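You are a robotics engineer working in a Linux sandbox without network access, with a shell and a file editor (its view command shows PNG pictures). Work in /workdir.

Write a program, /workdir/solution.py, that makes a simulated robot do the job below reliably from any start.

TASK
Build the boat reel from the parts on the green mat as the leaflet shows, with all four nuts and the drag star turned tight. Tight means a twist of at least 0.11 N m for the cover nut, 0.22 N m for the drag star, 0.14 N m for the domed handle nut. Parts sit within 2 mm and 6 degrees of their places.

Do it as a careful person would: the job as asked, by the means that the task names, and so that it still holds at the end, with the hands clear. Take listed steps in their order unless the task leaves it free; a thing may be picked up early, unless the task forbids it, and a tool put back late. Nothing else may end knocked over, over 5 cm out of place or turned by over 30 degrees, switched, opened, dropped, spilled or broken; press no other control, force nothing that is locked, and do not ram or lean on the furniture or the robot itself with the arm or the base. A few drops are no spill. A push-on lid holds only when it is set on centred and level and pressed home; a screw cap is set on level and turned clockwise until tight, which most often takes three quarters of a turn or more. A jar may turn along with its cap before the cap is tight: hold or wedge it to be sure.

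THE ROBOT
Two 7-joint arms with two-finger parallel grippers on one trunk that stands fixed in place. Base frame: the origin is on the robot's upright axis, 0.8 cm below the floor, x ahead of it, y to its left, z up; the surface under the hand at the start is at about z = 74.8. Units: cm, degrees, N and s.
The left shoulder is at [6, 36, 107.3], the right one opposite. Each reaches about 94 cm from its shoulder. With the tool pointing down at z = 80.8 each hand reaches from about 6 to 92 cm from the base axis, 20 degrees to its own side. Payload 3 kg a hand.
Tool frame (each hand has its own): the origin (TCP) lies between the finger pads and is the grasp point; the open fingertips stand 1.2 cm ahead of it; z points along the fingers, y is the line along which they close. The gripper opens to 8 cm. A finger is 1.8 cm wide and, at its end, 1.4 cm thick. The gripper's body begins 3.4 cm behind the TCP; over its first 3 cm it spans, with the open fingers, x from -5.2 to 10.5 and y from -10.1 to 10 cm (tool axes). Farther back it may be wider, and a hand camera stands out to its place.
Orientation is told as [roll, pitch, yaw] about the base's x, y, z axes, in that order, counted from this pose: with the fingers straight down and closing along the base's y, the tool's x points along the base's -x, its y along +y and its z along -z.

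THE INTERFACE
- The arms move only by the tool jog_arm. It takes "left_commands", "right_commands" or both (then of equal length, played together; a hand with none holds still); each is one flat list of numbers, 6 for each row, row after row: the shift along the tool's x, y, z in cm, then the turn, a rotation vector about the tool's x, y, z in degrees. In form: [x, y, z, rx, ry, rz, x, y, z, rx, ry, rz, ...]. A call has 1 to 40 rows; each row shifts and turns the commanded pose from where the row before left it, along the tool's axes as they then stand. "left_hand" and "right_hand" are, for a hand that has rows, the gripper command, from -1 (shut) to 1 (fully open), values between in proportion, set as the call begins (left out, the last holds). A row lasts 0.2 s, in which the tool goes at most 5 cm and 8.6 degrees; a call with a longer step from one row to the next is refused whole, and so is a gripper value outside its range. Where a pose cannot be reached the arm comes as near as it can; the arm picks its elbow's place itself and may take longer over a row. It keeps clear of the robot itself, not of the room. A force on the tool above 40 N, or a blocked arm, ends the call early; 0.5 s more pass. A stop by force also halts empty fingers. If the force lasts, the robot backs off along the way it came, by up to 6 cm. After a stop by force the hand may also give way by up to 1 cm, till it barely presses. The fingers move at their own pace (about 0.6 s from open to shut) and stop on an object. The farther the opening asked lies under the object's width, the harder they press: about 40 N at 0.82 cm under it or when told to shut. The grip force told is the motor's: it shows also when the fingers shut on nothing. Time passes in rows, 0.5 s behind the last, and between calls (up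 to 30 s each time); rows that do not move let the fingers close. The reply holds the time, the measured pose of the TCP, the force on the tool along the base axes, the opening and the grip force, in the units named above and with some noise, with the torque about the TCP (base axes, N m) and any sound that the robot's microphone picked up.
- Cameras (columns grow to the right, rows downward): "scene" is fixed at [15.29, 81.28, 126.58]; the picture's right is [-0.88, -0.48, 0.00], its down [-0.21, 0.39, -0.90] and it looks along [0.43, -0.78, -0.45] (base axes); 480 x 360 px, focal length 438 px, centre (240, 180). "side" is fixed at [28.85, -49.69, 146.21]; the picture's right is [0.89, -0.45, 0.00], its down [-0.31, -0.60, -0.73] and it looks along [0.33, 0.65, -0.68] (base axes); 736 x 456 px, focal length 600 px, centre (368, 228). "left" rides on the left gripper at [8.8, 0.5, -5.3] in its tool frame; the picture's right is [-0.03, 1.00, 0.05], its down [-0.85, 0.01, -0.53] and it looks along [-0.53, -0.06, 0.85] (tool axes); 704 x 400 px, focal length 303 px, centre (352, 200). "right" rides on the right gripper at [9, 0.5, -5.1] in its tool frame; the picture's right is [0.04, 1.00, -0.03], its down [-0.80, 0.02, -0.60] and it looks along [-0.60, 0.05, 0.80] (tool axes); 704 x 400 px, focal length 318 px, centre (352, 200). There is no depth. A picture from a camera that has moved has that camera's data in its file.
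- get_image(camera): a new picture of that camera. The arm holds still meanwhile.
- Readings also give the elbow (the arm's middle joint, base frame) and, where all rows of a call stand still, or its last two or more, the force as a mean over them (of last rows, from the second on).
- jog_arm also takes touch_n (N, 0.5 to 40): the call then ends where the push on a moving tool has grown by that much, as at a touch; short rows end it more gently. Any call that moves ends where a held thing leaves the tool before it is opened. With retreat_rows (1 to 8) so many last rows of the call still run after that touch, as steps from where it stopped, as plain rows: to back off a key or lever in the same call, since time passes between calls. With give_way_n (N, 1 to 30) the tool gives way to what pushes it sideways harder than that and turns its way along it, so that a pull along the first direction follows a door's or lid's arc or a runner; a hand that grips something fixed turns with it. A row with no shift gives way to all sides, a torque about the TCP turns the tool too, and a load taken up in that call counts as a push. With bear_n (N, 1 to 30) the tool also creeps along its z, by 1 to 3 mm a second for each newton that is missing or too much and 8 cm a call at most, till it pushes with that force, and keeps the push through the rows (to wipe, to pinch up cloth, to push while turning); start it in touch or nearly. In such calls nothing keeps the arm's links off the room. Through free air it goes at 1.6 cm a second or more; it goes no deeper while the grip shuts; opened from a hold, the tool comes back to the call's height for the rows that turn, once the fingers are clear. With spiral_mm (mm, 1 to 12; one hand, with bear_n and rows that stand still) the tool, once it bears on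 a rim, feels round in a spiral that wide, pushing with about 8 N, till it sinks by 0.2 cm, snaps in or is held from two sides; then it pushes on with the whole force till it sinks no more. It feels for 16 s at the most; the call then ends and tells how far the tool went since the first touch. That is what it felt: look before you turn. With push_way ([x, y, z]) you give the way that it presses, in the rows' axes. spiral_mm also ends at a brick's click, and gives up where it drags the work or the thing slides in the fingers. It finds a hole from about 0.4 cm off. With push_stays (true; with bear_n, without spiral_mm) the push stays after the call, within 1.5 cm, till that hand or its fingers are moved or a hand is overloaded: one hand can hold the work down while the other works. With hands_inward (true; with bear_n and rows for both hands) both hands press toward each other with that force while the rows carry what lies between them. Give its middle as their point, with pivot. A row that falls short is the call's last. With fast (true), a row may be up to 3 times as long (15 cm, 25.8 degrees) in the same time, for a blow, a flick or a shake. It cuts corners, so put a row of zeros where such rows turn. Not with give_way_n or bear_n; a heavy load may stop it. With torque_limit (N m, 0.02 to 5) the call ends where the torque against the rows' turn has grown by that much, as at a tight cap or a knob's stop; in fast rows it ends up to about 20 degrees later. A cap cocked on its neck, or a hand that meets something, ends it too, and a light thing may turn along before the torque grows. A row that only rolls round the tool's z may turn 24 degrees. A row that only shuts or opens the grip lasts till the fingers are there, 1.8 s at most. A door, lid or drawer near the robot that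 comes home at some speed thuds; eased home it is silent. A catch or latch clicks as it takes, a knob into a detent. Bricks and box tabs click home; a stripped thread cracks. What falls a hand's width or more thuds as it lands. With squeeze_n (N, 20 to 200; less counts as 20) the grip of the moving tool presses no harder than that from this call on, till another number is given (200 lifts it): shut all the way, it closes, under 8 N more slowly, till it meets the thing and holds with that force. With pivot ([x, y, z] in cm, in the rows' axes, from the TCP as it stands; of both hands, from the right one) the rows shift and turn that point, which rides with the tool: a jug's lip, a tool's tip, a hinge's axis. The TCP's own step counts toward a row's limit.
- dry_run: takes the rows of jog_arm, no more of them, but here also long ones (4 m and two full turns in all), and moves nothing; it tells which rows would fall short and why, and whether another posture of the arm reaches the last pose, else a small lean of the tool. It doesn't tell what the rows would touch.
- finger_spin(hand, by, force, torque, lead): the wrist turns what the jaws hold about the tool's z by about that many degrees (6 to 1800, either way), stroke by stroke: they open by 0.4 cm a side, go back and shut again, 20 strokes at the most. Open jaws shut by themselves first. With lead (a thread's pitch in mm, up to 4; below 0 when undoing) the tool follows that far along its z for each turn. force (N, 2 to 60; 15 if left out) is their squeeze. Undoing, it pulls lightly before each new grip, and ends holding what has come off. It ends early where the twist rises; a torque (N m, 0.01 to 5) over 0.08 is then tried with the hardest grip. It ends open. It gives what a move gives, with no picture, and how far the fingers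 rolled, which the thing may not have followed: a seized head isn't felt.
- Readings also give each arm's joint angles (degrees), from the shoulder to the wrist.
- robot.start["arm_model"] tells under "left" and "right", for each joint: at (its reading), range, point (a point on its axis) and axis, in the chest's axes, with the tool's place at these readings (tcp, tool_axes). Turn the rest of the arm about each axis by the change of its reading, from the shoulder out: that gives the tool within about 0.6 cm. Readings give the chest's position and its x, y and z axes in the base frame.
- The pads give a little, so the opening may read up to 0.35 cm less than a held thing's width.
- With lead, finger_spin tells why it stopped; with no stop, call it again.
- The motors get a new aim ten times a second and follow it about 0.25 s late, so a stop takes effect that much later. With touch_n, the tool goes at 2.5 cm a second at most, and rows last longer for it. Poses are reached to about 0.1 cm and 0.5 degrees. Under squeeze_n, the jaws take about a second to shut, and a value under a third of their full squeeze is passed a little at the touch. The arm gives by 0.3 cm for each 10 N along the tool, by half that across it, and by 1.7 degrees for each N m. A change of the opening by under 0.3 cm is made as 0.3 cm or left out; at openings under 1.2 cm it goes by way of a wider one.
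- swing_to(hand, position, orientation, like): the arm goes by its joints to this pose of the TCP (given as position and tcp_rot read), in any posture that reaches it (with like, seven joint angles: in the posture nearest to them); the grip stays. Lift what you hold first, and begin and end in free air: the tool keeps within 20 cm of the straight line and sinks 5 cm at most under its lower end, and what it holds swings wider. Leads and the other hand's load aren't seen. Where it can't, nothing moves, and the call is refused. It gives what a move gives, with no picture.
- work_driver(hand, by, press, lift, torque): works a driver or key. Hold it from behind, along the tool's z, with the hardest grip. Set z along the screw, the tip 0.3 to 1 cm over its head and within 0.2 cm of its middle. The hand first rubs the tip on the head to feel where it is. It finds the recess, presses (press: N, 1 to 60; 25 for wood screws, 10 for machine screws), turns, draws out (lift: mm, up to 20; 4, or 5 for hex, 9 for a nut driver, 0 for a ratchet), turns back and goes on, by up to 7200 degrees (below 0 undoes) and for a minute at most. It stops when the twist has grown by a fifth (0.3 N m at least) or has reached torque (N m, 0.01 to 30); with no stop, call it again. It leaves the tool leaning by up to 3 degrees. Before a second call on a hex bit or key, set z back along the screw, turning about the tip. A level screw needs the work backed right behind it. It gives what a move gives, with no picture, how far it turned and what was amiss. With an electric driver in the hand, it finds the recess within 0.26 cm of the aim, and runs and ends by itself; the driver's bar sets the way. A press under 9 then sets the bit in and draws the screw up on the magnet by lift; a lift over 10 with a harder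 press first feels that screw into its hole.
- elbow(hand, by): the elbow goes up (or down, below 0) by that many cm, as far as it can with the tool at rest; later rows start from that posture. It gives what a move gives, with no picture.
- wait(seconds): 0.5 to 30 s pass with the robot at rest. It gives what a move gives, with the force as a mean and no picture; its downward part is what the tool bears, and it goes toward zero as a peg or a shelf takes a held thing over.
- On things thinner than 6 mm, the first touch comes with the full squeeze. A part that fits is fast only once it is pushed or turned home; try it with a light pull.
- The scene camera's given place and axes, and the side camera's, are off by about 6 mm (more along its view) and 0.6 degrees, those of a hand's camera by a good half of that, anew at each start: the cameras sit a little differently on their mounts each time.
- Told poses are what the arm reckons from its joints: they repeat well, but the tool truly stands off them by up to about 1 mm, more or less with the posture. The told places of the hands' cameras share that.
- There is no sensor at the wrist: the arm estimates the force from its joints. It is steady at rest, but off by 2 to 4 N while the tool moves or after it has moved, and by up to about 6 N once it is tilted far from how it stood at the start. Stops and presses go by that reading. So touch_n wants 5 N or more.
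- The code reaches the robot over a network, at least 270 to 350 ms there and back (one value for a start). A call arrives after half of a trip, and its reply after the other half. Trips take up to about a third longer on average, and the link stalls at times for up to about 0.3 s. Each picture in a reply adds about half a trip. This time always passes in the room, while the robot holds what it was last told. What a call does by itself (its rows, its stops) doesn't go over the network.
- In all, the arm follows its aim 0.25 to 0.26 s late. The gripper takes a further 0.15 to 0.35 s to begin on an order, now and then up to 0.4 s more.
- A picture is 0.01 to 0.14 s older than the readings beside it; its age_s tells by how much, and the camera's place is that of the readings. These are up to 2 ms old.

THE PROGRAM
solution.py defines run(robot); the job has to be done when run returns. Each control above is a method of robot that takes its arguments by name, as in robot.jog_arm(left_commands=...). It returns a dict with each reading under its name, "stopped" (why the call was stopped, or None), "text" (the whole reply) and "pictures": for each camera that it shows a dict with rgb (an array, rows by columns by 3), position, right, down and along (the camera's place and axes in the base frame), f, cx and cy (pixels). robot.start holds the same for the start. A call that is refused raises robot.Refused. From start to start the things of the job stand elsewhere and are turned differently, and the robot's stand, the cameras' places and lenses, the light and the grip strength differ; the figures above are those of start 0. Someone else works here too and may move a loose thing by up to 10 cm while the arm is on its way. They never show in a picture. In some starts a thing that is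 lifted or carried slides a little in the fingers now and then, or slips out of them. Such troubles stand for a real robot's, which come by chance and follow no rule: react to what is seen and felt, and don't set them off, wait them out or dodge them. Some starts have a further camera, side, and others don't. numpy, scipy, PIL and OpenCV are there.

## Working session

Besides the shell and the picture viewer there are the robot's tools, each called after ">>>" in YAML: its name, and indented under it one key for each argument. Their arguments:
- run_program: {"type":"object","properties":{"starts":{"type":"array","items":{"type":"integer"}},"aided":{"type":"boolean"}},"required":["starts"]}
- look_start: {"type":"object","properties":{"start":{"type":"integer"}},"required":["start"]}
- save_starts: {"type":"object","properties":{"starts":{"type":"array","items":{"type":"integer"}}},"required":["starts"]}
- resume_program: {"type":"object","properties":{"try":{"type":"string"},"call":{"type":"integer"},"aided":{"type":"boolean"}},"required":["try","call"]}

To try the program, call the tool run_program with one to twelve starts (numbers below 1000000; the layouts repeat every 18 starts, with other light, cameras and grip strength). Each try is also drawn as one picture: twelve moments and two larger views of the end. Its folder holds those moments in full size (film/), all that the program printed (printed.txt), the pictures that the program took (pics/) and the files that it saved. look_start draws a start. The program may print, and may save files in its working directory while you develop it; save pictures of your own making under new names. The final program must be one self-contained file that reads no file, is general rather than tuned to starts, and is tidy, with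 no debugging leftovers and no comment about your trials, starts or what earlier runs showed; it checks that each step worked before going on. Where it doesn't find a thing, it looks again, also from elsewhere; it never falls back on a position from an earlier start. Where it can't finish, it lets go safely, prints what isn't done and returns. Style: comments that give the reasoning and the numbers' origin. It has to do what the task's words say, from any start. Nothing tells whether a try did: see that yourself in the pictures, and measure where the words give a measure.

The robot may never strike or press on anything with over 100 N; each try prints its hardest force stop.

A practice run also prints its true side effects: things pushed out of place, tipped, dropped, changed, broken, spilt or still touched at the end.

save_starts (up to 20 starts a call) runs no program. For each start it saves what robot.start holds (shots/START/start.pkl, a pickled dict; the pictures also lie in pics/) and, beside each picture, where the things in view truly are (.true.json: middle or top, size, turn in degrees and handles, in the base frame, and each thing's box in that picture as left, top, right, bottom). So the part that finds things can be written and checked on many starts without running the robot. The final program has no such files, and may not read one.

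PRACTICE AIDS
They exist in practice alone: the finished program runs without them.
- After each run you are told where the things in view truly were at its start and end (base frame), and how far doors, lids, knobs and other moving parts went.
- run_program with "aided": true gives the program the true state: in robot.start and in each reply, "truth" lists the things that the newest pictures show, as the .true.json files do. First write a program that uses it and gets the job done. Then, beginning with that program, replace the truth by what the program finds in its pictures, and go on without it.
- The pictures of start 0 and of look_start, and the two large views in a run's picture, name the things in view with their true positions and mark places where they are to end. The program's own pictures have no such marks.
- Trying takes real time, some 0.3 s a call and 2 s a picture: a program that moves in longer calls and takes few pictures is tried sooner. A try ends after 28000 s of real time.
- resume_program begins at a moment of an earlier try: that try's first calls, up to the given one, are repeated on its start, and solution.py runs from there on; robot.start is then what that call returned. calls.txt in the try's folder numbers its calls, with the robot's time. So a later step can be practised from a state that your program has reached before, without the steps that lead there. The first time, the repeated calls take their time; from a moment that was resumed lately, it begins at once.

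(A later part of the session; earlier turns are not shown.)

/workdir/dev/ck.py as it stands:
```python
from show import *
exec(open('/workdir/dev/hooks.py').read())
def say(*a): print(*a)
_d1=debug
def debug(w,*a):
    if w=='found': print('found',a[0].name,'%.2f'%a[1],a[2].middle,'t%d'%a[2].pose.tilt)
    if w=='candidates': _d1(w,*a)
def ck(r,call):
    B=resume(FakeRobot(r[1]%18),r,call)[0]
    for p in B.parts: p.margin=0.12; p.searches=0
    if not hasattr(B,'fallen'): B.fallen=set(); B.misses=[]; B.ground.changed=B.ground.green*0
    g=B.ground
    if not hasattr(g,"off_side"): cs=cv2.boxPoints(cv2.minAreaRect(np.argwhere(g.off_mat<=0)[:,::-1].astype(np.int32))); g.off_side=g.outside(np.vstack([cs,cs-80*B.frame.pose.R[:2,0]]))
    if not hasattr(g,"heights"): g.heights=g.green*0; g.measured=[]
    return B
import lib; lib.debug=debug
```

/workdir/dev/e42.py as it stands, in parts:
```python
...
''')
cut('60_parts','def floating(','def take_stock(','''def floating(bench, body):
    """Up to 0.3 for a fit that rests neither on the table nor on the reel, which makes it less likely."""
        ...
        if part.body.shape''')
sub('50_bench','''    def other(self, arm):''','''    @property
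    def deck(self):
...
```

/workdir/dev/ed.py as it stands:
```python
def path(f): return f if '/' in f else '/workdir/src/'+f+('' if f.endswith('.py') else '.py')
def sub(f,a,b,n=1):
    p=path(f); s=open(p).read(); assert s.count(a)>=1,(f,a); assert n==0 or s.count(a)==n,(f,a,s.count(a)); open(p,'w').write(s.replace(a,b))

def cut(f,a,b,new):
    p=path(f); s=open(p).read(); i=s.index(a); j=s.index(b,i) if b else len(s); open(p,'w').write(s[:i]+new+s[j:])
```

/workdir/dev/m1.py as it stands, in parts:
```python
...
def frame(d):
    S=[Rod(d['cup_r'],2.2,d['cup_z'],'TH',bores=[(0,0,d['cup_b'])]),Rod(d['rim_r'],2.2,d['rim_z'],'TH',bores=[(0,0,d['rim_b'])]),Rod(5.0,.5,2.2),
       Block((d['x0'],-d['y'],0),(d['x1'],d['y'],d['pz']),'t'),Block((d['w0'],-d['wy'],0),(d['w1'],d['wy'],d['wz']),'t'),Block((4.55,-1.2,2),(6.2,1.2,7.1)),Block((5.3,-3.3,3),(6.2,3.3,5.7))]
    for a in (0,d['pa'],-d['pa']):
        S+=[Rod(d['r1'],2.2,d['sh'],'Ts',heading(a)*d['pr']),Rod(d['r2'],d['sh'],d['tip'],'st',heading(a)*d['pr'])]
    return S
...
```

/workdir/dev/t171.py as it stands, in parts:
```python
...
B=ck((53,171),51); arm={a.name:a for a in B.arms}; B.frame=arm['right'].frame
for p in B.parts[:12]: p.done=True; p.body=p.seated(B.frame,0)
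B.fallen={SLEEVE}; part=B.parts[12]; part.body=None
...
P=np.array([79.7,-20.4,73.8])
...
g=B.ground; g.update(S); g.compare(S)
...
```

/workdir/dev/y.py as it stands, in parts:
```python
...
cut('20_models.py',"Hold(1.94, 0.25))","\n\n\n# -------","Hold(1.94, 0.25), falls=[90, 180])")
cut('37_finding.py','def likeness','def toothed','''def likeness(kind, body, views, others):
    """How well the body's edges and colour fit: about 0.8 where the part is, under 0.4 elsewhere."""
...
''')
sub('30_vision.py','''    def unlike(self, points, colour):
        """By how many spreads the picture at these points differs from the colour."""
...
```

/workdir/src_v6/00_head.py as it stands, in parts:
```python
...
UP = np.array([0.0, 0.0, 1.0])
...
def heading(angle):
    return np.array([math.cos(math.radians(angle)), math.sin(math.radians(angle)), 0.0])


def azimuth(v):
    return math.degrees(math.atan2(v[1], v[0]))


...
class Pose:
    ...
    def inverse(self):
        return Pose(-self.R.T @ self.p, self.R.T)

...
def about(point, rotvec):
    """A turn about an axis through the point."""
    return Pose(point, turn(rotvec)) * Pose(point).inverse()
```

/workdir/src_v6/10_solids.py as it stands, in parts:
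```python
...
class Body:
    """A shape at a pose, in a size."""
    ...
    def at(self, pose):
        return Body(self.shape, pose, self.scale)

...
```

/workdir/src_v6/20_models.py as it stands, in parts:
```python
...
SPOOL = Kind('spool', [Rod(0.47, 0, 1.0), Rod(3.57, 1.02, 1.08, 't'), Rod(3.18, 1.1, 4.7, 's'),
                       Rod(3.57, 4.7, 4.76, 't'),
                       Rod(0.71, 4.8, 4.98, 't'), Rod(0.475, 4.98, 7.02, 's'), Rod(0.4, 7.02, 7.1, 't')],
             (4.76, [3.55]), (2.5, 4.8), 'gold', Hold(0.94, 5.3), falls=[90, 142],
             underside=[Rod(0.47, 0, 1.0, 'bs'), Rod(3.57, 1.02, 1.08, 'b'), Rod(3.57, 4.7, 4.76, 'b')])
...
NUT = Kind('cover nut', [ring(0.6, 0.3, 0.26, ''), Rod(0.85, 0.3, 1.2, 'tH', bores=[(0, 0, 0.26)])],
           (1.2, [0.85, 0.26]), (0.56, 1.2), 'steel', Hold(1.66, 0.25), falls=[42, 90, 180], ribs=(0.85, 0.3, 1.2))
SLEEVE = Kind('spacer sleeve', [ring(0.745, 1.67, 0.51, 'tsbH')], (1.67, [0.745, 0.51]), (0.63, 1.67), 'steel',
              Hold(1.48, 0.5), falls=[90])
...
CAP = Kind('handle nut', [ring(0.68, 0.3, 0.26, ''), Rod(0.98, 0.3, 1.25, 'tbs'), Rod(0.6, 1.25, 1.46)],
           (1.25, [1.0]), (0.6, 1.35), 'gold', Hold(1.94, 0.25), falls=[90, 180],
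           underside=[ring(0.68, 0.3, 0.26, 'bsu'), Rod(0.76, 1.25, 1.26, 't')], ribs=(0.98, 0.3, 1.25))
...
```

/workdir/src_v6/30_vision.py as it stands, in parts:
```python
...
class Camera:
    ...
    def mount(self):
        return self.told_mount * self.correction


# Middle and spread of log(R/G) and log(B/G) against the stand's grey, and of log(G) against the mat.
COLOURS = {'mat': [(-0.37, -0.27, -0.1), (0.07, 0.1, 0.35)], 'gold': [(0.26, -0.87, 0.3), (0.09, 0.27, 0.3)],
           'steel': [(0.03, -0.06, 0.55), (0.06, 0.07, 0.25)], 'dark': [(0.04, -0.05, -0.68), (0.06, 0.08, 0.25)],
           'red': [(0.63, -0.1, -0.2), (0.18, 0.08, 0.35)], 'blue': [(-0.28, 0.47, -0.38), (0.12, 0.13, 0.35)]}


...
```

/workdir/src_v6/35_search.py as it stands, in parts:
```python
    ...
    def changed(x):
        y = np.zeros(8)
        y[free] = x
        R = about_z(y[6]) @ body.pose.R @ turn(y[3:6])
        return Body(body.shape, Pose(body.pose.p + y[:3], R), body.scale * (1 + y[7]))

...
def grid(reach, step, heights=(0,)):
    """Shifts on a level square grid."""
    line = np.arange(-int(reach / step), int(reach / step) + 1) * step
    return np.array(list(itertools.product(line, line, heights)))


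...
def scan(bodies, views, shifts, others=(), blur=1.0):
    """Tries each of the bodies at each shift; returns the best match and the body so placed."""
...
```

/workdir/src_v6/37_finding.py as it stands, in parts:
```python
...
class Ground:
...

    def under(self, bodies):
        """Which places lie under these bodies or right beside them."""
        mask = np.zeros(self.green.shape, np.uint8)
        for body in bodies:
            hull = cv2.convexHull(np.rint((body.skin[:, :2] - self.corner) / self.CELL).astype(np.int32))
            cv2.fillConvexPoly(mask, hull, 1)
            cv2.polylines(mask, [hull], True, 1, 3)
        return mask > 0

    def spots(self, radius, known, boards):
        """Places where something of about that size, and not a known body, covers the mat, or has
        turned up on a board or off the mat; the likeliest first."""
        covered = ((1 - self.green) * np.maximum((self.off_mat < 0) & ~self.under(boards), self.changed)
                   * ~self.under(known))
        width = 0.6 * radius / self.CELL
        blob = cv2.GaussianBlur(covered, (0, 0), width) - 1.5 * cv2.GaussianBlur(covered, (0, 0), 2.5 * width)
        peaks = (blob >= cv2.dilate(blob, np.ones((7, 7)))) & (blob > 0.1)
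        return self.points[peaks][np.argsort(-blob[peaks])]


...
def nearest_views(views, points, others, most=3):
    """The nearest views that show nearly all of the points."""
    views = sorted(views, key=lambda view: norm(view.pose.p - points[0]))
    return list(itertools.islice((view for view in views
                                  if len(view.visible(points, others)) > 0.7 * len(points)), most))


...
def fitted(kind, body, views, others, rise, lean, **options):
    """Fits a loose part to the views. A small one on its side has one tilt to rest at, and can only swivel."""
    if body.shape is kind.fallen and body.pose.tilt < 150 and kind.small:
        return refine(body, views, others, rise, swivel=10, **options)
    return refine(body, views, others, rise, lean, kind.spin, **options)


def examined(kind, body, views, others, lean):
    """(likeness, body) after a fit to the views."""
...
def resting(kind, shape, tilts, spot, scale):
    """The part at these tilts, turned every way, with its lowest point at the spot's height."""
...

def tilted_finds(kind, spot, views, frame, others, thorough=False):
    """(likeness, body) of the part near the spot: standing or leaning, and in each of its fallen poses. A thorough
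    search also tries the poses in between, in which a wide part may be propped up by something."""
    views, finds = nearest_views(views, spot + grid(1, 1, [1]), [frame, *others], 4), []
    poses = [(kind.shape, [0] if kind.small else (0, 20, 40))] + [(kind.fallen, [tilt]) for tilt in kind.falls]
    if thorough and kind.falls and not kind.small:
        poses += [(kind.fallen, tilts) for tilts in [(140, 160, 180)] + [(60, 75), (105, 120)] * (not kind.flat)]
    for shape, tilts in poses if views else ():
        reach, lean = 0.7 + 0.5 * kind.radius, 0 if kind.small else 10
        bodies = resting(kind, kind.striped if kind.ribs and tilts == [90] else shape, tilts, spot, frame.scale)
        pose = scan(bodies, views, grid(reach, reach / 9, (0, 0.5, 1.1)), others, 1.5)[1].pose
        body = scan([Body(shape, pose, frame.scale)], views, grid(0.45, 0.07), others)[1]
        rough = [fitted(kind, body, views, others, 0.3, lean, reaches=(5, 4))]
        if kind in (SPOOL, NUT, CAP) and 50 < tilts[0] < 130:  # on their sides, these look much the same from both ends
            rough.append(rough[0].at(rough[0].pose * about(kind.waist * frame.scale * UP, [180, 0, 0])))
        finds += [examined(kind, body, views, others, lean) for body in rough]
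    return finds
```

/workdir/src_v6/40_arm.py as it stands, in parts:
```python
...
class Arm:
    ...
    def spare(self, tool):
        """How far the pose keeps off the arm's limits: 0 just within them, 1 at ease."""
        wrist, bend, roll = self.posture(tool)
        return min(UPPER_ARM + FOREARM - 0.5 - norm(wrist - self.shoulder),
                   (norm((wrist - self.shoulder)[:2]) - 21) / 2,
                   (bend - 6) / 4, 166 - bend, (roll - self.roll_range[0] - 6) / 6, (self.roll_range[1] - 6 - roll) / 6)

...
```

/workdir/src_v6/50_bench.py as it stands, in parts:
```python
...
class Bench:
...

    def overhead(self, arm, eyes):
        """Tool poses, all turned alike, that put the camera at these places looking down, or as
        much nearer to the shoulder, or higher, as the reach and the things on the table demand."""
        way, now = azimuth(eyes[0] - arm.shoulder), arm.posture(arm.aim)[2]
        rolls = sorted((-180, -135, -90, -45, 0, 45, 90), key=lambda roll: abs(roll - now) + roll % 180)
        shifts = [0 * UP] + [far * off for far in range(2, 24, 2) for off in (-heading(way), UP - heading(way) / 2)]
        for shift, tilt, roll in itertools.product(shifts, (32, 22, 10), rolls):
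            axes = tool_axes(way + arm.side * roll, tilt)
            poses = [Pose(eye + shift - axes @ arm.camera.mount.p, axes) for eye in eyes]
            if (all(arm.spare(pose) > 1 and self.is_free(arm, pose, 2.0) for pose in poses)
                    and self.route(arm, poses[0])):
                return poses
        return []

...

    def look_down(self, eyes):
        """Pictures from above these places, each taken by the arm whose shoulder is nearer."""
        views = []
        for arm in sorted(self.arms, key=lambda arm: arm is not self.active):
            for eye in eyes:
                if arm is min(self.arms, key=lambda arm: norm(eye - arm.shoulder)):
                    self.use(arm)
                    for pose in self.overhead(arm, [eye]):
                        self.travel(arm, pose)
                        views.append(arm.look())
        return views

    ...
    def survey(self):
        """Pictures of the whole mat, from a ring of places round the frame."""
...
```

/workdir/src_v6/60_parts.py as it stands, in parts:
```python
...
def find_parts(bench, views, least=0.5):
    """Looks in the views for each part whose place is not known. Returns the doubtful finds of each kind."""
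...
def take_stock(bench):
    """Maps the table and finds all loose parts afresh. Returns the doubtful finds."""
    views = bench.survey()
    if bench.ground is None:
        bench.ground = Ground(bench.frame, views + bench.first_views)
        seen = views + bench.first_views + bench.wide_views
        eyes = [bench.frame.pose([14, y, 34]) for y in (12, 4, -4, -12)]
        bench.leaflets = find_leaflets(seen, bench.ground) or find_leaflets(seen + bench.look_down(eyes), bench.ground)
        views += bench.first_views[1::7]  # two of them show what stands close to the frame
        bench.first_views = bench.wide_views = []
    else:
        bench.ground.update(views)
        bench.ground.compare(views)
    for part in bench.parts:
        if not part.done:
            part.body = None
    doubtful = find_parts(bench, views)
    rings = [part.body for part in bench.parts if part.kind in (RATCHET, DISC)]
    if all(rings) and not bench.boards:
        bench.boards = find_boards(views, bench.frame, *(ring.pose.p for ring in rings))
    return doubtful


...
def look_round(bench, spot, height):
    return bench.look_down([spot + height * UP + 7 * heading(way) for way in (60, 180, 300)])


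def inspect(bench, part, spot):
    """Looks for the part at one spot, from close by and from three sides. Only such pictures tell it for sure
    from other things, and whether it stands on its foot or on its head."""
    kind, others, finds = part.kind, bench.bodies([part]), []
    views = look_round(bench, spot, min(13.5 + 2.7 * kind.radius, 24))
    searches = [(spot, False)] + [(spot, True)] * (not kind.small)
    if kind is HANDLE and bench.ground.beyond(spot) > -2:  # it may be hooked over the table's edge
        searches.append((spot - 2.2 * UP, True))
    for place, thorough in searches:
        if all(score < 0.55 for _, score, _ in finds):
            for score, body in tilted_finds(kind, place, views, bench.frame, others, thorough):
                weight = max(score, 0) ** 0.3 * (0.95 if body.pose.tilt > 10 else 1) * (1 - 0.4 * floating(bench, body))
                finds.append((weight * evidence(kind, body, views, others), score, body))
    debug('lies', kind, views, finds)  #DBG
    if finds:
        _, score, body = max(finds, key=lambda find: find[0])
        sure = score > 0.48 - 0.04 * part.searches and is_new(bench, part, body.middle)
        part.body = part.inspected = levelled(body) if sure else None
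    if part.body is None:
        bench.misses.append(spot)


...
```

View /workdir/v/a.png

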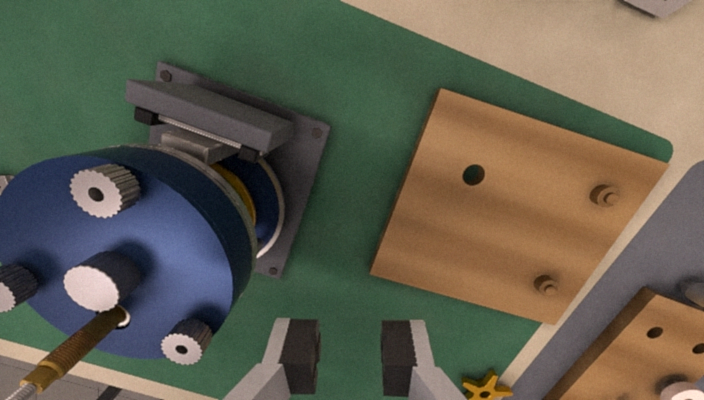

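```bash
cd /workdir/dev; cat > t.py <<'E'
from ed import *
sub('30_vision',"""        return self.told_mount * self.correction

""","""        return self.told_mount * self.correction

    def would_show(self, tool, point):
        \"\"\"Whether, with the hand at that pose, the point is well inside the picture and clear of the fingers.\"\"\"
        right, down, along = (tool * self.mount).inverse()(point)
        return abs(right) < 0.95 * along and -0.52 * along < down < (0.52 if abs(right) > 0.45 * along else 0.33) * along

""")
sub('50_bench',"def overhead(self, arm, eyes):","def overhead(self, arm, eyes, spot=None):")
sub('50_bench',"""as the reach and the things on the table demand.\"\"\"""","""as the reach and the things on the table demand.
        If a spot is given, it stays in view.\"\"\"""")
sub('50_bench',"""            if (all(arm.spare(pose) > 1 and self.is_free""","""            if spot is not None and not all(arm.camera.would_show(pose, spot) for pose in poses):
                continue
            if (all(arm.spare(pose) > 1 and self.is_free""")
sub('50_bench',"def look_down(self, eyes):","def look_down(self, eyes, spot=None):")
sub('50_bench',"self.overhead(arm, [eye]):","self.overhead(arm, [eye], spot):")
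sub('60_parts',"7 * heading(way) for way in (60, 180, 300)])","7 * heading(way) for way in (60, 180, 300)], spot)")
sub('60_parts',"[(spot, False)] + [(spot, True)] * (not kind.small)","[(spot, False), (spot, True)]")
cut('37_finding',"def tilted_finds",None,'''def tilted_finds(kind, spot, views, frame, others, thorough=False):
    """(likeness, body) of the part near the spot: standing or leaning, and in each of its fallen poses. A thorough
    search also tries the poses in between, in which a wide part may be propped up by something; for a small part
    it follows up each way of lying on its own, as a strong edge close by outweighs it in the rough search."""
    views, finds = nearest_views(views, spot + grid(1, 1, [1]), [frame, *others], 4), []
    reach, lean = 0.7 + 0.5 * kind.radius, 0 if kind.small else 10
    poses = [(kind.shape, [0] if kind.small else (0, 20, 40))] + [(kind.fallen, [tilt]) for tilt in kind.falls]
    if thorough and kind.falls and not kind.small:
        poses += [(kind.fallen, tilts) for tilts in [(140, 160, 180)] + [(60, 75), (105, 120)] * (not kind.flat)]
    for shape, tilts in poses if views else ():
        groups = {}
        for body in resting(kind, kind.striped if kind.ribs and tilts == [90] else shape, tilts, spot, frame.scale):
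            way = azimuth(body.pose.R[:, 2]) % 180 // 30 if thorough and kind.small else 0
            groups.setdefault(way, []).append(body)
        for bodies in groups.values():
            pose = scan(bodies, views, grid(reach, reach / 9, (0, 0.5, 1.1)), others, 1.5)[1].pose
            body = scan([Body(shape, pose, frame.scale)], views, grid(0.45, 0.07), others)[1]
            rough = [fitted(kind, body, views, others, 0.3, lean, reaches=(5, 4))]
            if kind in (SPOOL, NUT, CAP) and 50 < tilts[0] < 130:  # lying, these look much the same from both ends
                rough.append(rough[0].at(rough[0].pose * about(kind.waist * frame.scale * UP, [180, 0, 0])))
            finds += [examined(kind, body, views, others, lean) for body in rough]
    return finds


''')
cut('37_finding',"    def under(self, bodies):","    def spots(",'''    def under(self, bodies, eye=1e6 * UP):
        """Which places lie under these bodies or right beside them, as seen from that eye."""
        mask = np.zeros(self.green.shape, np.uint8)
        for body in bodies:
            rays = body.skin - eye
            places = (eye + rays * (self.level - eye[2]) / rays[:, 2:])[:, :2]
            hull = cv2.convexHull(np.rint((places - self.corner) / self.CELL).astype(np.int32))
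            cv2.fillConvexPoly(mask, hull, 1)
            cv2.polylines(mask, [hull], True, 1, 3)
        return mask > 0

    def blot_out(self, bodies):
        """Paints these bodies and their shadows out of the first views, so that their going is no change."""
        for eye, before in self.before:
            blots = ndimage.binary_dilation(self.under(bodies) | self.under(bodies, eye), iterations=1)
            before[:] = before[tuple(ndimage.distance_transform_edt(blots, return_indices=True)[1])]

''')
sub('60_parts',"""    views = bench.survey()
    if bench.ground is None:""","""    views, first = bench.survey(), bench.ground is None
    if first:""")
sub('60_parts',"""    doubtful = find_parts(bench, views)
""","""    doubtful = find_parts(bench, views)
    if first:
        bench.ground.blot_out([part.body for part in bench.parts if part.body])
""")
E
python3 t.py; sed -i 's/^for p in B.parts\[:12\]/B.ground.blot_out([p.body for p in B.parts if p.body])\n&/' t171.py; cat > t.py <<'E'
from t171 import *
print(g.spots(SLEEVE.radius,B.bodies(),B.boards)[:10])
x,y=((P[:2]-g.corner)/g.CELL).astype(int)
sv('a',[cv2.resize(np.dstack([(g.changed[60:-60,60:-60]*255).astype('u1')]*3),(640,640),interpolation=0),cv2.resize(np.dstack([np.clip(np.exp(np.nan_to_num(g.before[3][1][60:-60,60:-60].astype(float)))*128,0,255).astype('u1')]*3),(640,640),interpolation=0)],2)
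find_parts(B,S)
print(part.body and part.body.middle)
a=B.arms[1]; spot=np.array([*P[:2],B.level])
for w in 60,180,300: print([ (t*a.camera.mount).p for t in B.overhead(a,[spot+15.5*UP+7*heading(w)],spot)])
E
python3 t.py
```

```text
[[ 85.62 -40.84  73.15]
 [ 79.62   4.16  73.15]
 [ 67.62 -37.34  73.15]
 [ 76.62 -16.84  73.15]
 [ 79.12 -20.84  73.15]
 [ 53.62  19.16  73.15]
 [ 46.62  20.41  73.15]
 [ 59.12  -1.09  73.15]
 [ 60.62 -37.84  73.15]
 [ 46.12 -40.09  73.15]]
  cand spacer sleeve 0.63 [ 79.7 -20.3] t89 lo-0.1; 0.62 [ 79.7 -20.3] t89 lo-0.1; 0.35 [ 79.7 -20.2] t0 lo-0.6; 0.20 [ 79.  -21.4] t0 lo1.6; 0.20 [ 79.  -21.7] t3 lo-0.1;
found spacer sleeve 0.53 [ 79.69 -20.29  73.75] t89
[ 79.69 -20.29  73.75]
[array([ 80.31, -15.15,  94.65])]
[array([ 69.78, -21.08,  94.65])]
[array([ 79.23, -26.95,  96.65])]
```

View /workdir/v/a.png

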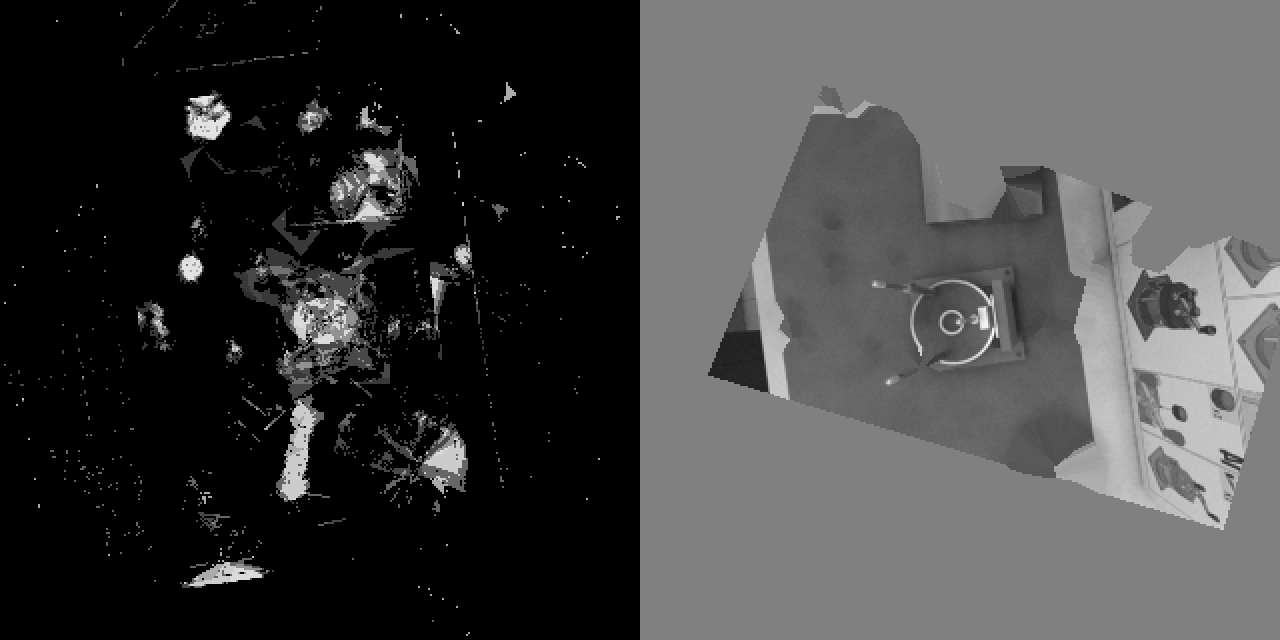

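```bash
cd /workdir; cat dev/final.sh; ls; diff -r src src_v6
```

```text
#!/bin/bash
cd /workdir; cat src/*.py | grep -v '#DBG$' > solution.py; python3 -m py_compile solution.py; wc solution.py; awk 'length>120' solution.py; grep -n "debug\|traceback\|open(\|DBG" solution.py; cp solution.py solution_clean.py; cp src/*.py src_v6/; sync; date
__pycache__
dev
pics
runs
shots
solution.py
solution_clean.py
src
src_v1
src_v2
src_v3
src_v4
src_v5
src_v6
start0
v
diff -r src/30_vision.py src_v6/30_vision.py
31,35d30
<     def would_show(self, tool, point):
<         """Whether, with the hand at that pose, the point is well inside the picture and clear of the fingers."""
<         right, down, along = (tool * self.mount).inverse()(point)
<         return abs(right) < 0.95 * along and -0.52 * along < down < (0.52 if abs(right) > 0.45 * along else 0.33) * along
< 
diff -r src/37_finding.py src_v6/37_finding.py
99,100c99,100
<     def under(self, bodies, eye=1e6 * UP):
<         """Which places lie under these bodies or right beside them, as seen from that eye."""
---
>     def under(self, bodies):
>         """Which places lie under these bodies or right beside them."""
103,105c103
<             rays = body.skin - eye
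<             places = (eye + rays * (self.level - eye[2]) / rays[:, 2:])[:, :2]
<             hull = cv2.convexHull(np.rint((places - self.corner) / self.CELL).astype(np.int32))
---
>             hull = cv2.convexHull(np.rint((body.skin[:, :2] - self.corner) / self.CELL).astype(np.int32))
110,115d107
<     def blot_out(self, bodies):
<         """Paints these bodies and their shadows out of the first views, so that their going is no change."""
<         for eye, before in self.before:
<             blots = ndimage.binary_dilation(self.under(bodies) | self.under(bodies, eye), iterations=1)
<             before[:] = before[tuple(ndimage.distance_transform_edt(blots, return_indices=True)[1])]
< 
325,326c317
<     search also tries the poses in between, in which a wide part may be propped up by something; for a small part
<     it follows up each way of lying on its own, as a strong edge close by outweighs it in the rough search."""
---
>     search also tries the poses in between, in which a wide part may be propped up by something."""
328d318
<     reach, lean = 0.7 + 0.5 * kind.radius, 0 if kind.small else 10
333,343c323,330
<         groups = {}
<         for body in resting(kind, kind.striped if kind.ribs and tilts == [90] else shape, tilts, spot, frame.scale):
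<             way = azimuth(body.pose.R[:, 2]) % 180 // 30 if thorough and kind.small else 0
<             groups.setdefault(way, []).append(body)
<         for bodies in groups.values():
<             pose = scan(bodies, views, grid(reach, reach / 9, (0, 0.5, 1.1)), others, 1.5)[1].pose
<             body = scan([Body(shape, pose, frame.scale)], views, grid(0.45, 0.07), others)[1]
<             rough = [fitted(kind, body, views, others, 0.3, lean, reaches=(5, 4))]
<             if kind in (SPOOL, NUT, CAP) and 50 < tilts[0] < 130:  # lying, these look much the same from both ends
<                 rough.append(rough[0].at(rough[0].pose * about(kind.waist * frame.scale * UP, [180, 0, 0])))
<             finds += [examined(kind, body, views, others, lean) for body in rough]
---
>         reach, lean = 0.7 + 0.5 * kind.radius, 0 if kind.small else 10
>         bodies = resting(kind, kind.striped if kind.ribs and tilts == [90] else shape, tilts, spot, frame.scale)
>         pose = scan(bodies, views, grid(reach, reach / 9, (0, 0.5, 1.1)), others, 1.5)[1].pose
>         body = scan([Body(shape, pose, frame.scale)], views, grid(0.45, 0.07), others)[1]
>         rough = [fitted(kind, body, views, others, 0.3, lean, reaches=(5, 4))]
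>         if kind in (SPOOL, NUT, CAP) and 50 < tilts[0] < 130:  # on their sides, these look much the same from both ends
>             rough.append(rough[0].at(rough[0].pose * about(kind.waist * frame.scale * UP, [180, 0, 0])))
>         finds += [examined(kind, body, views, others, lean) for body in rough]
diff -r src/50_bench.py src_v6/50_bench.py
150c150
<     def overhead(self, arm, eyes, spot=None):
---
>     def overhead(self, arm, eyes):
152,153c152
<         much nearer to the shoulder, or higher, as the reach and the things on the table demand.
<         If a spot is given, it stays in view."""
---
>         much nearer to the shoulder, or higher, as the reach and the things on the table demand."""
160,161d158
<             if spot is not None and not all(arm.camera.would_show(pose, spot) for pose in poses):
<                 continue
183c180
<     def look_down(self, eyes, spot=None):
---
>     def look_down(self, eyes):
190c187
<                     for pose in self.overhead(arm, [eye], spot):
---
>                     for pose in self.overhead(arm, [eye]):
diff -r src/60_parts.py src_v6/60_parts.py
137,138c137,138
<     views, first = bench.survey(), bench.ground is None
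<     if first:
---
>     views = bench.survey()
>     if bench.ground is None:
152,153d151
<     if first:
<         bench.ground.blot_out([part.body for part in bench.parts if part.body])
184c182
<     return bench.look_down([spot + height * UP + 7 * heading(way) for way in (60, 180, 300)], spot)
---
>     return bench.look_down([spot + height * UP + 7 * heading(way) for way in (60, 180, 300)])
192c190
<     searches = [(spot, False), (spot, True)]
---
>     searches = [(spot, False)] + [(spot, True)] * (not kind.small)
```

```bash
cd /workdir; cp solution_clean.py dev/solution_052.py; cp -r src_v6 src_v6_052; sed -n 55,185p src/37_finding.py; sed -n 125,290p src/60_parts.py; grep -n "ground\." src/*.py
```

```text
        """Notes where the views differ from the first ones that were taken from the same places."""
        total, changed = np.full_like(self.green, 0.5), np.zeros_like(self.green)
        for view, (eye, before) in itertools.product(views, self.before):
            if norm(view.pose.p - eye) < 2:
                # What has changed alike over 6 cm is the exposure or a shadow.
                now = self.shades(view).astype(np.float32)
                now -= np.nanmedian(now - before)
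                light = cv2.medianBlur(np.clip(128.5 + 200 * np.nan_to_num(now - before), 0, 255).astype(np.uint8), 25)
                now -= (light - 128.0) / 200
                shifts = itertools.product((-1, 0, 1), repeat=2)  # the two may lie a cell apart
                steps = np.array([now - np.roll(before, shift, (0, 1)) for shift in shifts])
                step = np.maximum(steps.min(0), -steps.max(0))
                total += np.isfinite(step)
                changed += step > 0.06
        self.changed = changed / total * (self.off_mat < 25)

    def measure(self, views, middle, known):
        """Enters the heights of what stands off the mat round that place, but for the known bodies."""
        points = surface_points(views, middle)
        x, y = np.clip(np.rint((points[:, :2] - self.corner) / self.CELL).astype(int), 0, len(self.heights) - 1).T
        np.maximum.at(self.heights, (y, x), points[:, 2] - self.level)
        self.heights *= (self.off_mat > 0) & ~ndimage.binary_dilation(self.under(known), iterations=4)
        self.measured.append(middle)

    def clash(self, points):
        """How deep, all told, the points come into the room of half a centimetre round a neighbour's thing."""
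        tops = sample(cv2.dilate(self.heights, np.ones((5, 5))), (points[:, :2] - self.corner) / self.CELL)
        return np.maximum(self.level + tops + 0.5 - points[:, 2], 0)[tops > 1.5].sum()

    def has_changed(self, point):
        return sample(self.changed, ((point + grid(1, 0.25))[:, :2] - self.corner) / self.CELL).mean() > 0.1

    def beyond(self, points):
        """How far the points are outside the mat's edge; below 0 on it."""
        return sample(self.off_mat, (points[..., :2] - self.corner) / self.CELL)

    def beside(self, points):
        """How far the points are beside the mat or behind it, where other things stand. Before it, the table ends."""
        return sample(self.off_side, (points[..., :2] - self.corner) / self.CELL)

    def free(self, points):
        """How far the points are from the nearest place that is not bare mat."""
        return sample(self.room, (points[..., :2] - self.corner) / self.CELL)

    def under(self, bodies, eye=1e6 * UP):
        """Which places lie under these bodies or right beside them, as seen from that eye."""
        mask = np.zeros(self.green.shape, np.uint8)
        for body in bodies:
            rays = body.skin - eye
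            places = (eye + rays * (self.level - eye[2]) / rays[:, 2:])[:, :2]
            hull = cv2.convexHull(np.rint((places - self.corner) / self.CELL).astype(np.int32))
            cv2.fillConvexPoly(mask, hull, 1)
            cv2.polylines(mask, [hull], True, 1, 3)
        return mask > 0

    def blot_out(self, bodies):
        """Paints these bodies and their shadows out of the first views, so that their going is no change."""
        for eye, before in self.before:
            blots = ndimage.binary_dilation(self.under(bodies) | self.under(bodies, eye), iterations=1)
            before[:] = before[tuple(ndimage.distance_transform_edt(blots, return_indices=True)[1])]

    def spots(self, radius, known, boards):
        """Places where something of about that size, and not a known body, covers the mat, or has
        turned up on a board or off the mat; the likeliest first."""
        covered = ((1 - self.green) * np.maximum((self.off_mat < 0) & ~self.under(boards), self.changed)
                   * ~self.under(known))
        width = 0.6 * radius / self.CELL
        blob = cv2.GaussianBlur(covered, (0, 0), width) - 1.5 * cv2.GaussianBlur(covered, (0, 0), 2.5 * width)
        peaks = (blob >= cv2.dilate(blob, np.ones((7, 7)))) & (blob > 0.1)
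        return self.points[peaks][np.argsort(-blob[peaks])]


def surface_points(views, middle):
    """Points on whatever stands round that place on the table: along each line of sight of the
    first view, the height at which the other views clearly agree best with it."""
    eye, heights = views[0].pose.p, np.arange(-0.5, 14, 0.25)
    table = raster(middle - (18, 18, 0), 36, 0.12)
    slant = (eye - table) / (eye[2] - middle[2])

    def detail(view, points):
        shade = np.log(sample(view.smooth, view.project(points)) + 15)
        return shade - cv2.blur(shade, (15, 15))

    first, costs = detail(views[0], table), []
    for points in (table + height * slant for height in heights):
        unlike = [np.where(view.shows(points), cv2.blur(norm(detail(view, points) - first), (7, 7)), np.inf)
                  for view in views[1:]]
        costs.append(np.sort(unlike, 0)[:-1].mean(0))  # one view may be hidden
    costs = np.array(costs)
    best = heights[costs.argmin(0)]
    rival = np.where(abs(heights[:, None, None] - best) > 2, costs, np.inf).min(0)
    sure = (costs.min(0) < 0.78 * rival) & (costs[0] < np.inf) & views[0].shows(table)
    best = ndimage.percentile_filter(best * sure, 20, 5)
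    points = (table + best[..., None] * slant)[best > 1.5]
    return points[KDTree(points).query_ball_point(points, 0.7, return_length=True) >= 12]  # lone ones are chance


def raised_points(views, ground):
    """Marks that stand above the table beside the mat, each placed by two views."""
    sift, found, points = cv2.SIFT_create(600), [], [np.zeros((0, 3))]
    for view in views:
        keys, looks = sift.detectAndCompute(cv2.cvtColor(view.rgb, cv2.COLOR_RGB2GRAY), view.clear)
        if len(keys) > 2:
            found.append((view.pose.p, view.rays([key.pt for key in keys]), looks))
    for (a, rays_a, looks_a), (b, rays_b, looks_b) in itertools.combinations(found, 2):
        pairs = [(m.queryIdx, m.trainIdx) for m, second in cv2.BFMatcher().knnMatch(looks_a, looks_b, k=2)
                 if m.distance < 0.75 * second.distance]
        if pairs:
            u, v = rays_a[[i for i, _ in pairs]], rays_b[[j for _, j in pairs]]
            across = np.cross(u, v)
            depth = (np.cross(b - a, v) * across).sum(1) / np.maximum(norm(across), 1e-6) ** 2
            meet = (norm(across) > 0.15) & (abs(unit(across) @ (b - a)) < 0.3) & (depth > 8) & (depth < 60)
            points.append((a + u * depth[:, None])[meet])
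    points = np.unique(np.round(np.vstack(points), 1), axis=0)
    return points[(points[:, 2] > ground.level + 1.5) & (ground.beyond(points) > 0)]


def find_leaflets(views, ground):
    """The leaflets are printed boards, 42 by 31 cm, that lean back by 31 degrees: planes through many marks."""
    points, boards = raised_points(views, ground), []
    while len(points) >= 15:
        planes = []
        for yaw in range(-45, 46):
            axes = about_z(yaw) @ turn([0, 31, 0])
            depths = np.sort(points @ axes[:, 0])
            counts = np.searchsorted(depths, depths + 0.6) - np.arange(len(depths))
            planes.append((counts.max(), yaw, depths[counts.argmax()] + 0.3, axes))
        count, _, depth, axes = max(planes)
        if count < 15:
            break
        local = points @ axes
        spots += [spot for spot in bench.ground.spots(kind.radius, bench.bodies(), bench.boards)
                  if all(norm(spot - old) > 0.7 for old in spots)][:3 if kind.radius > 2 else 5]
        for spot in spots:
            finds += tilted_finds(kind, spot, views, bench.frame, bench.bodies())
        debug('candidates', kind, finds)  #DBG
        doubtful[kind] = [(score - 0.3 * floating(bench, body), body) for score, body in finds]
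    accept(doubtful, least)
    return doubtful


def take_stock(bench):
    """Maps the table and finds all loose parts afresh. Returns the doubtful finds."""
    views, first = bench.survey(), bench.ground is None
    if first:
        bench.ground = Ground(bench.frame, views + bench.first_views)
        seen = views + bench.first_views + bench.wide_views
        eyes = [bench.frame.pose([14, y, 34]) for y in (12, 4, -4, -12)]
        bench.leaflets = find_leaflets(seen, bench.ground) or find_leaflets(seen + bench.look_down(eyes), bench.ground)
        views += bench.first_views[1::7]  # two of them show what stands close to the frame
        bench.first_views = bench.wide_views = []
    else:
        bench.ground.update(views)
        bench.ground.compare(views)
    for part in bench.parts:
        if not part.done:
            part.body = None
    doubtful = find_parts(bench, views)
    if first:
        bench.ground.blot_out([part.body for part in bench.parts if part.body])
    rings = [part.body for part in bench.parts if part.kind in (RATCHET, DISC)]
    if all(rings) and not bench.boards:
        bench.boards = find_boards(views, bench.frame, *(ring.pose.p for ring in rings))
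    return doubtful


def over_place(bench, part, frame, views):
    """Fits the part on its seat or above it. Returns its likeness, its height over the seat and its body."""
    kind, others = part.kind, bench.bodies([part])
    seated = [part.seated(frame, yaw) for yaw in SEAT_YAWS.get(kind, range(0, kind.period or 1, 3))]
    body = scan(seated, views, np.outer(np.arange(-0.2, part.entry - part.seat[2], 0.05), UP), others)[1]
    body = refine(body, views, others, lean=3, spin=kind.spin)
    found = likeness(kind, body, views, others), frame.local(body.pose.p)[2] - part.seat[2], body
    debug('placed', part, views, found)  #DBG
    return found


def round_the_reel(bench):
    """Pictures of the reel from three sides."""
    return bench.look_down([bench.frame.point([0, 0, 27]) + 8 * heading(way) for way in (70, 180, 290)])


def at_its_place(bench, part, views):
    """The best of over_place in each of the views."""
    riders = [p.body for p in bench.parts if p.done]
    found = [over_place(bench, part, refine(bench.frame, [view], spin=1, riders=riders), [view]) for view in views]
    return max(found, key=lambda f: f[0], default=(0.0, 0.0, None))


def look_round(bench, spot, height):
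    return bench.look_down([spot + height * UP + 7 * heading(way) for way in (60, 180, 300)], spot)


def inspect(bench, part, spot):
    """Looks for the part at one spot, from close by and from three sides. Only such pictures tell it for sure
    from other things, and whether it stands on its foot or on its head."""
    kind, others, finds = part.kind, bench.bodies([part]), []
    views = look_round(bench, spot, min(13.5 + 2.7 * kind.radius, 24))
    searches = [(spot, False), (spot, True)]
    if kind is HANDLE and bench.ground.beyond(spot) > -2:  # it may be hooked over the table's edge
        searches.append((spot - 2.2 * UP, True))
    for place, thorough in searches:
        if all(score < 0.55 for _, score, _ in finds):
            for score, body in tilted_finds(kind, place, views, bench.frame, others, thorough):
                weight = max(score, 0) ** 0.3 * (0.95 if body.pose.tilt > 10 else 1) * (1 - 0.4 * floating(bench, body))
                finds.append((weight * evidence(kind, body, views, others), score, body))
    debug('lies', kind, views, finds)  #DBG
    if finds:
        _, score, body = max(finds, key=lambda find: find[0])
        sure = score > 0.48 - 0.04 * part.searches and is_new(bench, part, body.middle)
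        part.body = part.inspected = levelled(body) if sure else None
    if part.body is None:
        bench.misses.append(spot)


def look_nearby(bench, part):
    if part.last_seen is None:
        return []
    views = look_round(bench, np.array([*part.last_seen[:2], bench.level]), 23)
    bench.ground.update(views)
    return find_parts(bench, views, 0.6).get(part.kind, [])


def look_on_reel(bench, part):
    """It may have fallen right into its place, on top of the reel, or on the stand's base."""
    if part.kind not in bench.fallen:
        return []
    views, finds = round_the_reel(bench), []
    score, rise, body = at_its_place(bench, part, views)
    if score > (0.58 if part.kind is PLATE else 0.45):  # the drag disc under the plate's place has much its size
        part.body = part.inspected = body
        part.done = rise < SEATED and not part.thread
    elif part.searches or part.last_seen is None or norm(bench.frame.local(part.last_seen)[:2]) < 10:
        for spot in grid(6.5, 1.25 + part.kind.radius):
            spot = bench.frame.point(spot + UP * (bench.deck if norm(spot) < REEL else 0.3))
            finds += tilted_finds(part.kind, spot, views, bench.frame, bench.bodies())
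    debug('candidates', part.kind, finds)  #DBG
    return finds


def look_all_over(bench, part):
    return take_stock(bench).get(part.kind, [])


def search_for(bench, part):
    """Looks for a part round the place where it was last seen, on the reel, over the whole mat, and
    at last wherever something unknown lies."""
    for look, least in ((look_nearby, 0.4), (look_on_reel, 0.35), (look_all_over, 0.25)):
        finds = look(bench, part)
        spots = [place_under(bench, body) for score, body in ranked(bench, part, finds) if score > least][:3]
        if look is look_all_over:
            unknown = list(bench.ground.spots(part.kind.radius, bench.bodies(), bench.boards))
            spots += unknown[:2 + part.searches]
        for i, spot in enumerate(spots):
            if part.body is None and all(norm(spot - other) > 0.7 + 0.5 * part.kind.radius for other in spots[:i]):
                inspect(bench, part, spot)
        if part.body:
            return
    part.searches += 1
    raise Failed('it was not found')


src/37_finding.py:169:    return points[(points[:, 2] > ground.level + 1.5) & (ground.beyond(points) > 0)]
src/37_finding.py:187:        foot = axes @ (depth, 0, (ground.level - depth * axes[2, 0]) / axes[2, 2])
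src/37_finding.py:191:        if ground.beyond(edge).min() > -1.5 and min((high - low)[1:]) > 5:
src/50_bench.py:62:            beside = self.ground.beside(points)
src/50_bench.py:199:        if self.ground.beside(spot) < 1 or any(norm(spot - old) < 6 for old in self.ground.measured):
src/50_bench.py:210:            self.ground.measure(views, spot, [part.body for part in self.parts if part.body] + self.boards)
src/60_parts.py:84:    return ((bench.ground.beyond(point) < (2 if part.kind in bench.fallen else 9) or bench.ground.has_changed(point))
src/60_parts.py:94:    return sorted(finds, key=lambda find: 0.02 * np.clip(bench.ground.beyond(find[1].middle), 0, 9) - find[0])
src/60_parts.py:111:            best = [(score - 0.02 * np.clip(bench.ground.beyond(body.middle), 0, 9), part, body)
src/60_parts.py:125:        spots += [spot for spot in bench.ground.spots(kind.radius, bench.bodies(), bench.boards)
src/60_parts.py:146:        bench.ground.update(views)
src/60_parts.py:147:        bench.ground.compare(views)
src/60_parts.py:153:        bench.ground.blot_out([part.body for part in bench.parts if part.body])
src/60_parts.py:193:    if kind is HANDLE and bench.ground.beyond(spot) > -2:  # it may be hooked over the table's edge
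src/60_parts.py:213:    bench.ground.update(views)
src/60_parts.py:245:            unknown = list(bench.ground.spots(part.kind.radius, bench.bodies(), bench.boards))
src/70_plan.py:90:    overhang = max(0, bench.ground.beside(low).max() - 1) if len(low) else 0
src/70_plan.py:91:    covered = (bench.ground.free(tips) < 0.3).mean() if len(tips) else 0
src/70_plan.py:92:    clash = bench.ground.clash(np.vstack([low, fingers])) if overhang else 0
src/70_plan.py:241:    for spot in bench.ground.points[::8, ::8][bench.ground.room[::8, ::8] > part.kind.radius + 1]:
src/70_plan.py:242:        room = min(bench.ground.free(spot), *(norm((body.skin - spot)[:, :2]).min() for body in bench.bodies([part])))
```

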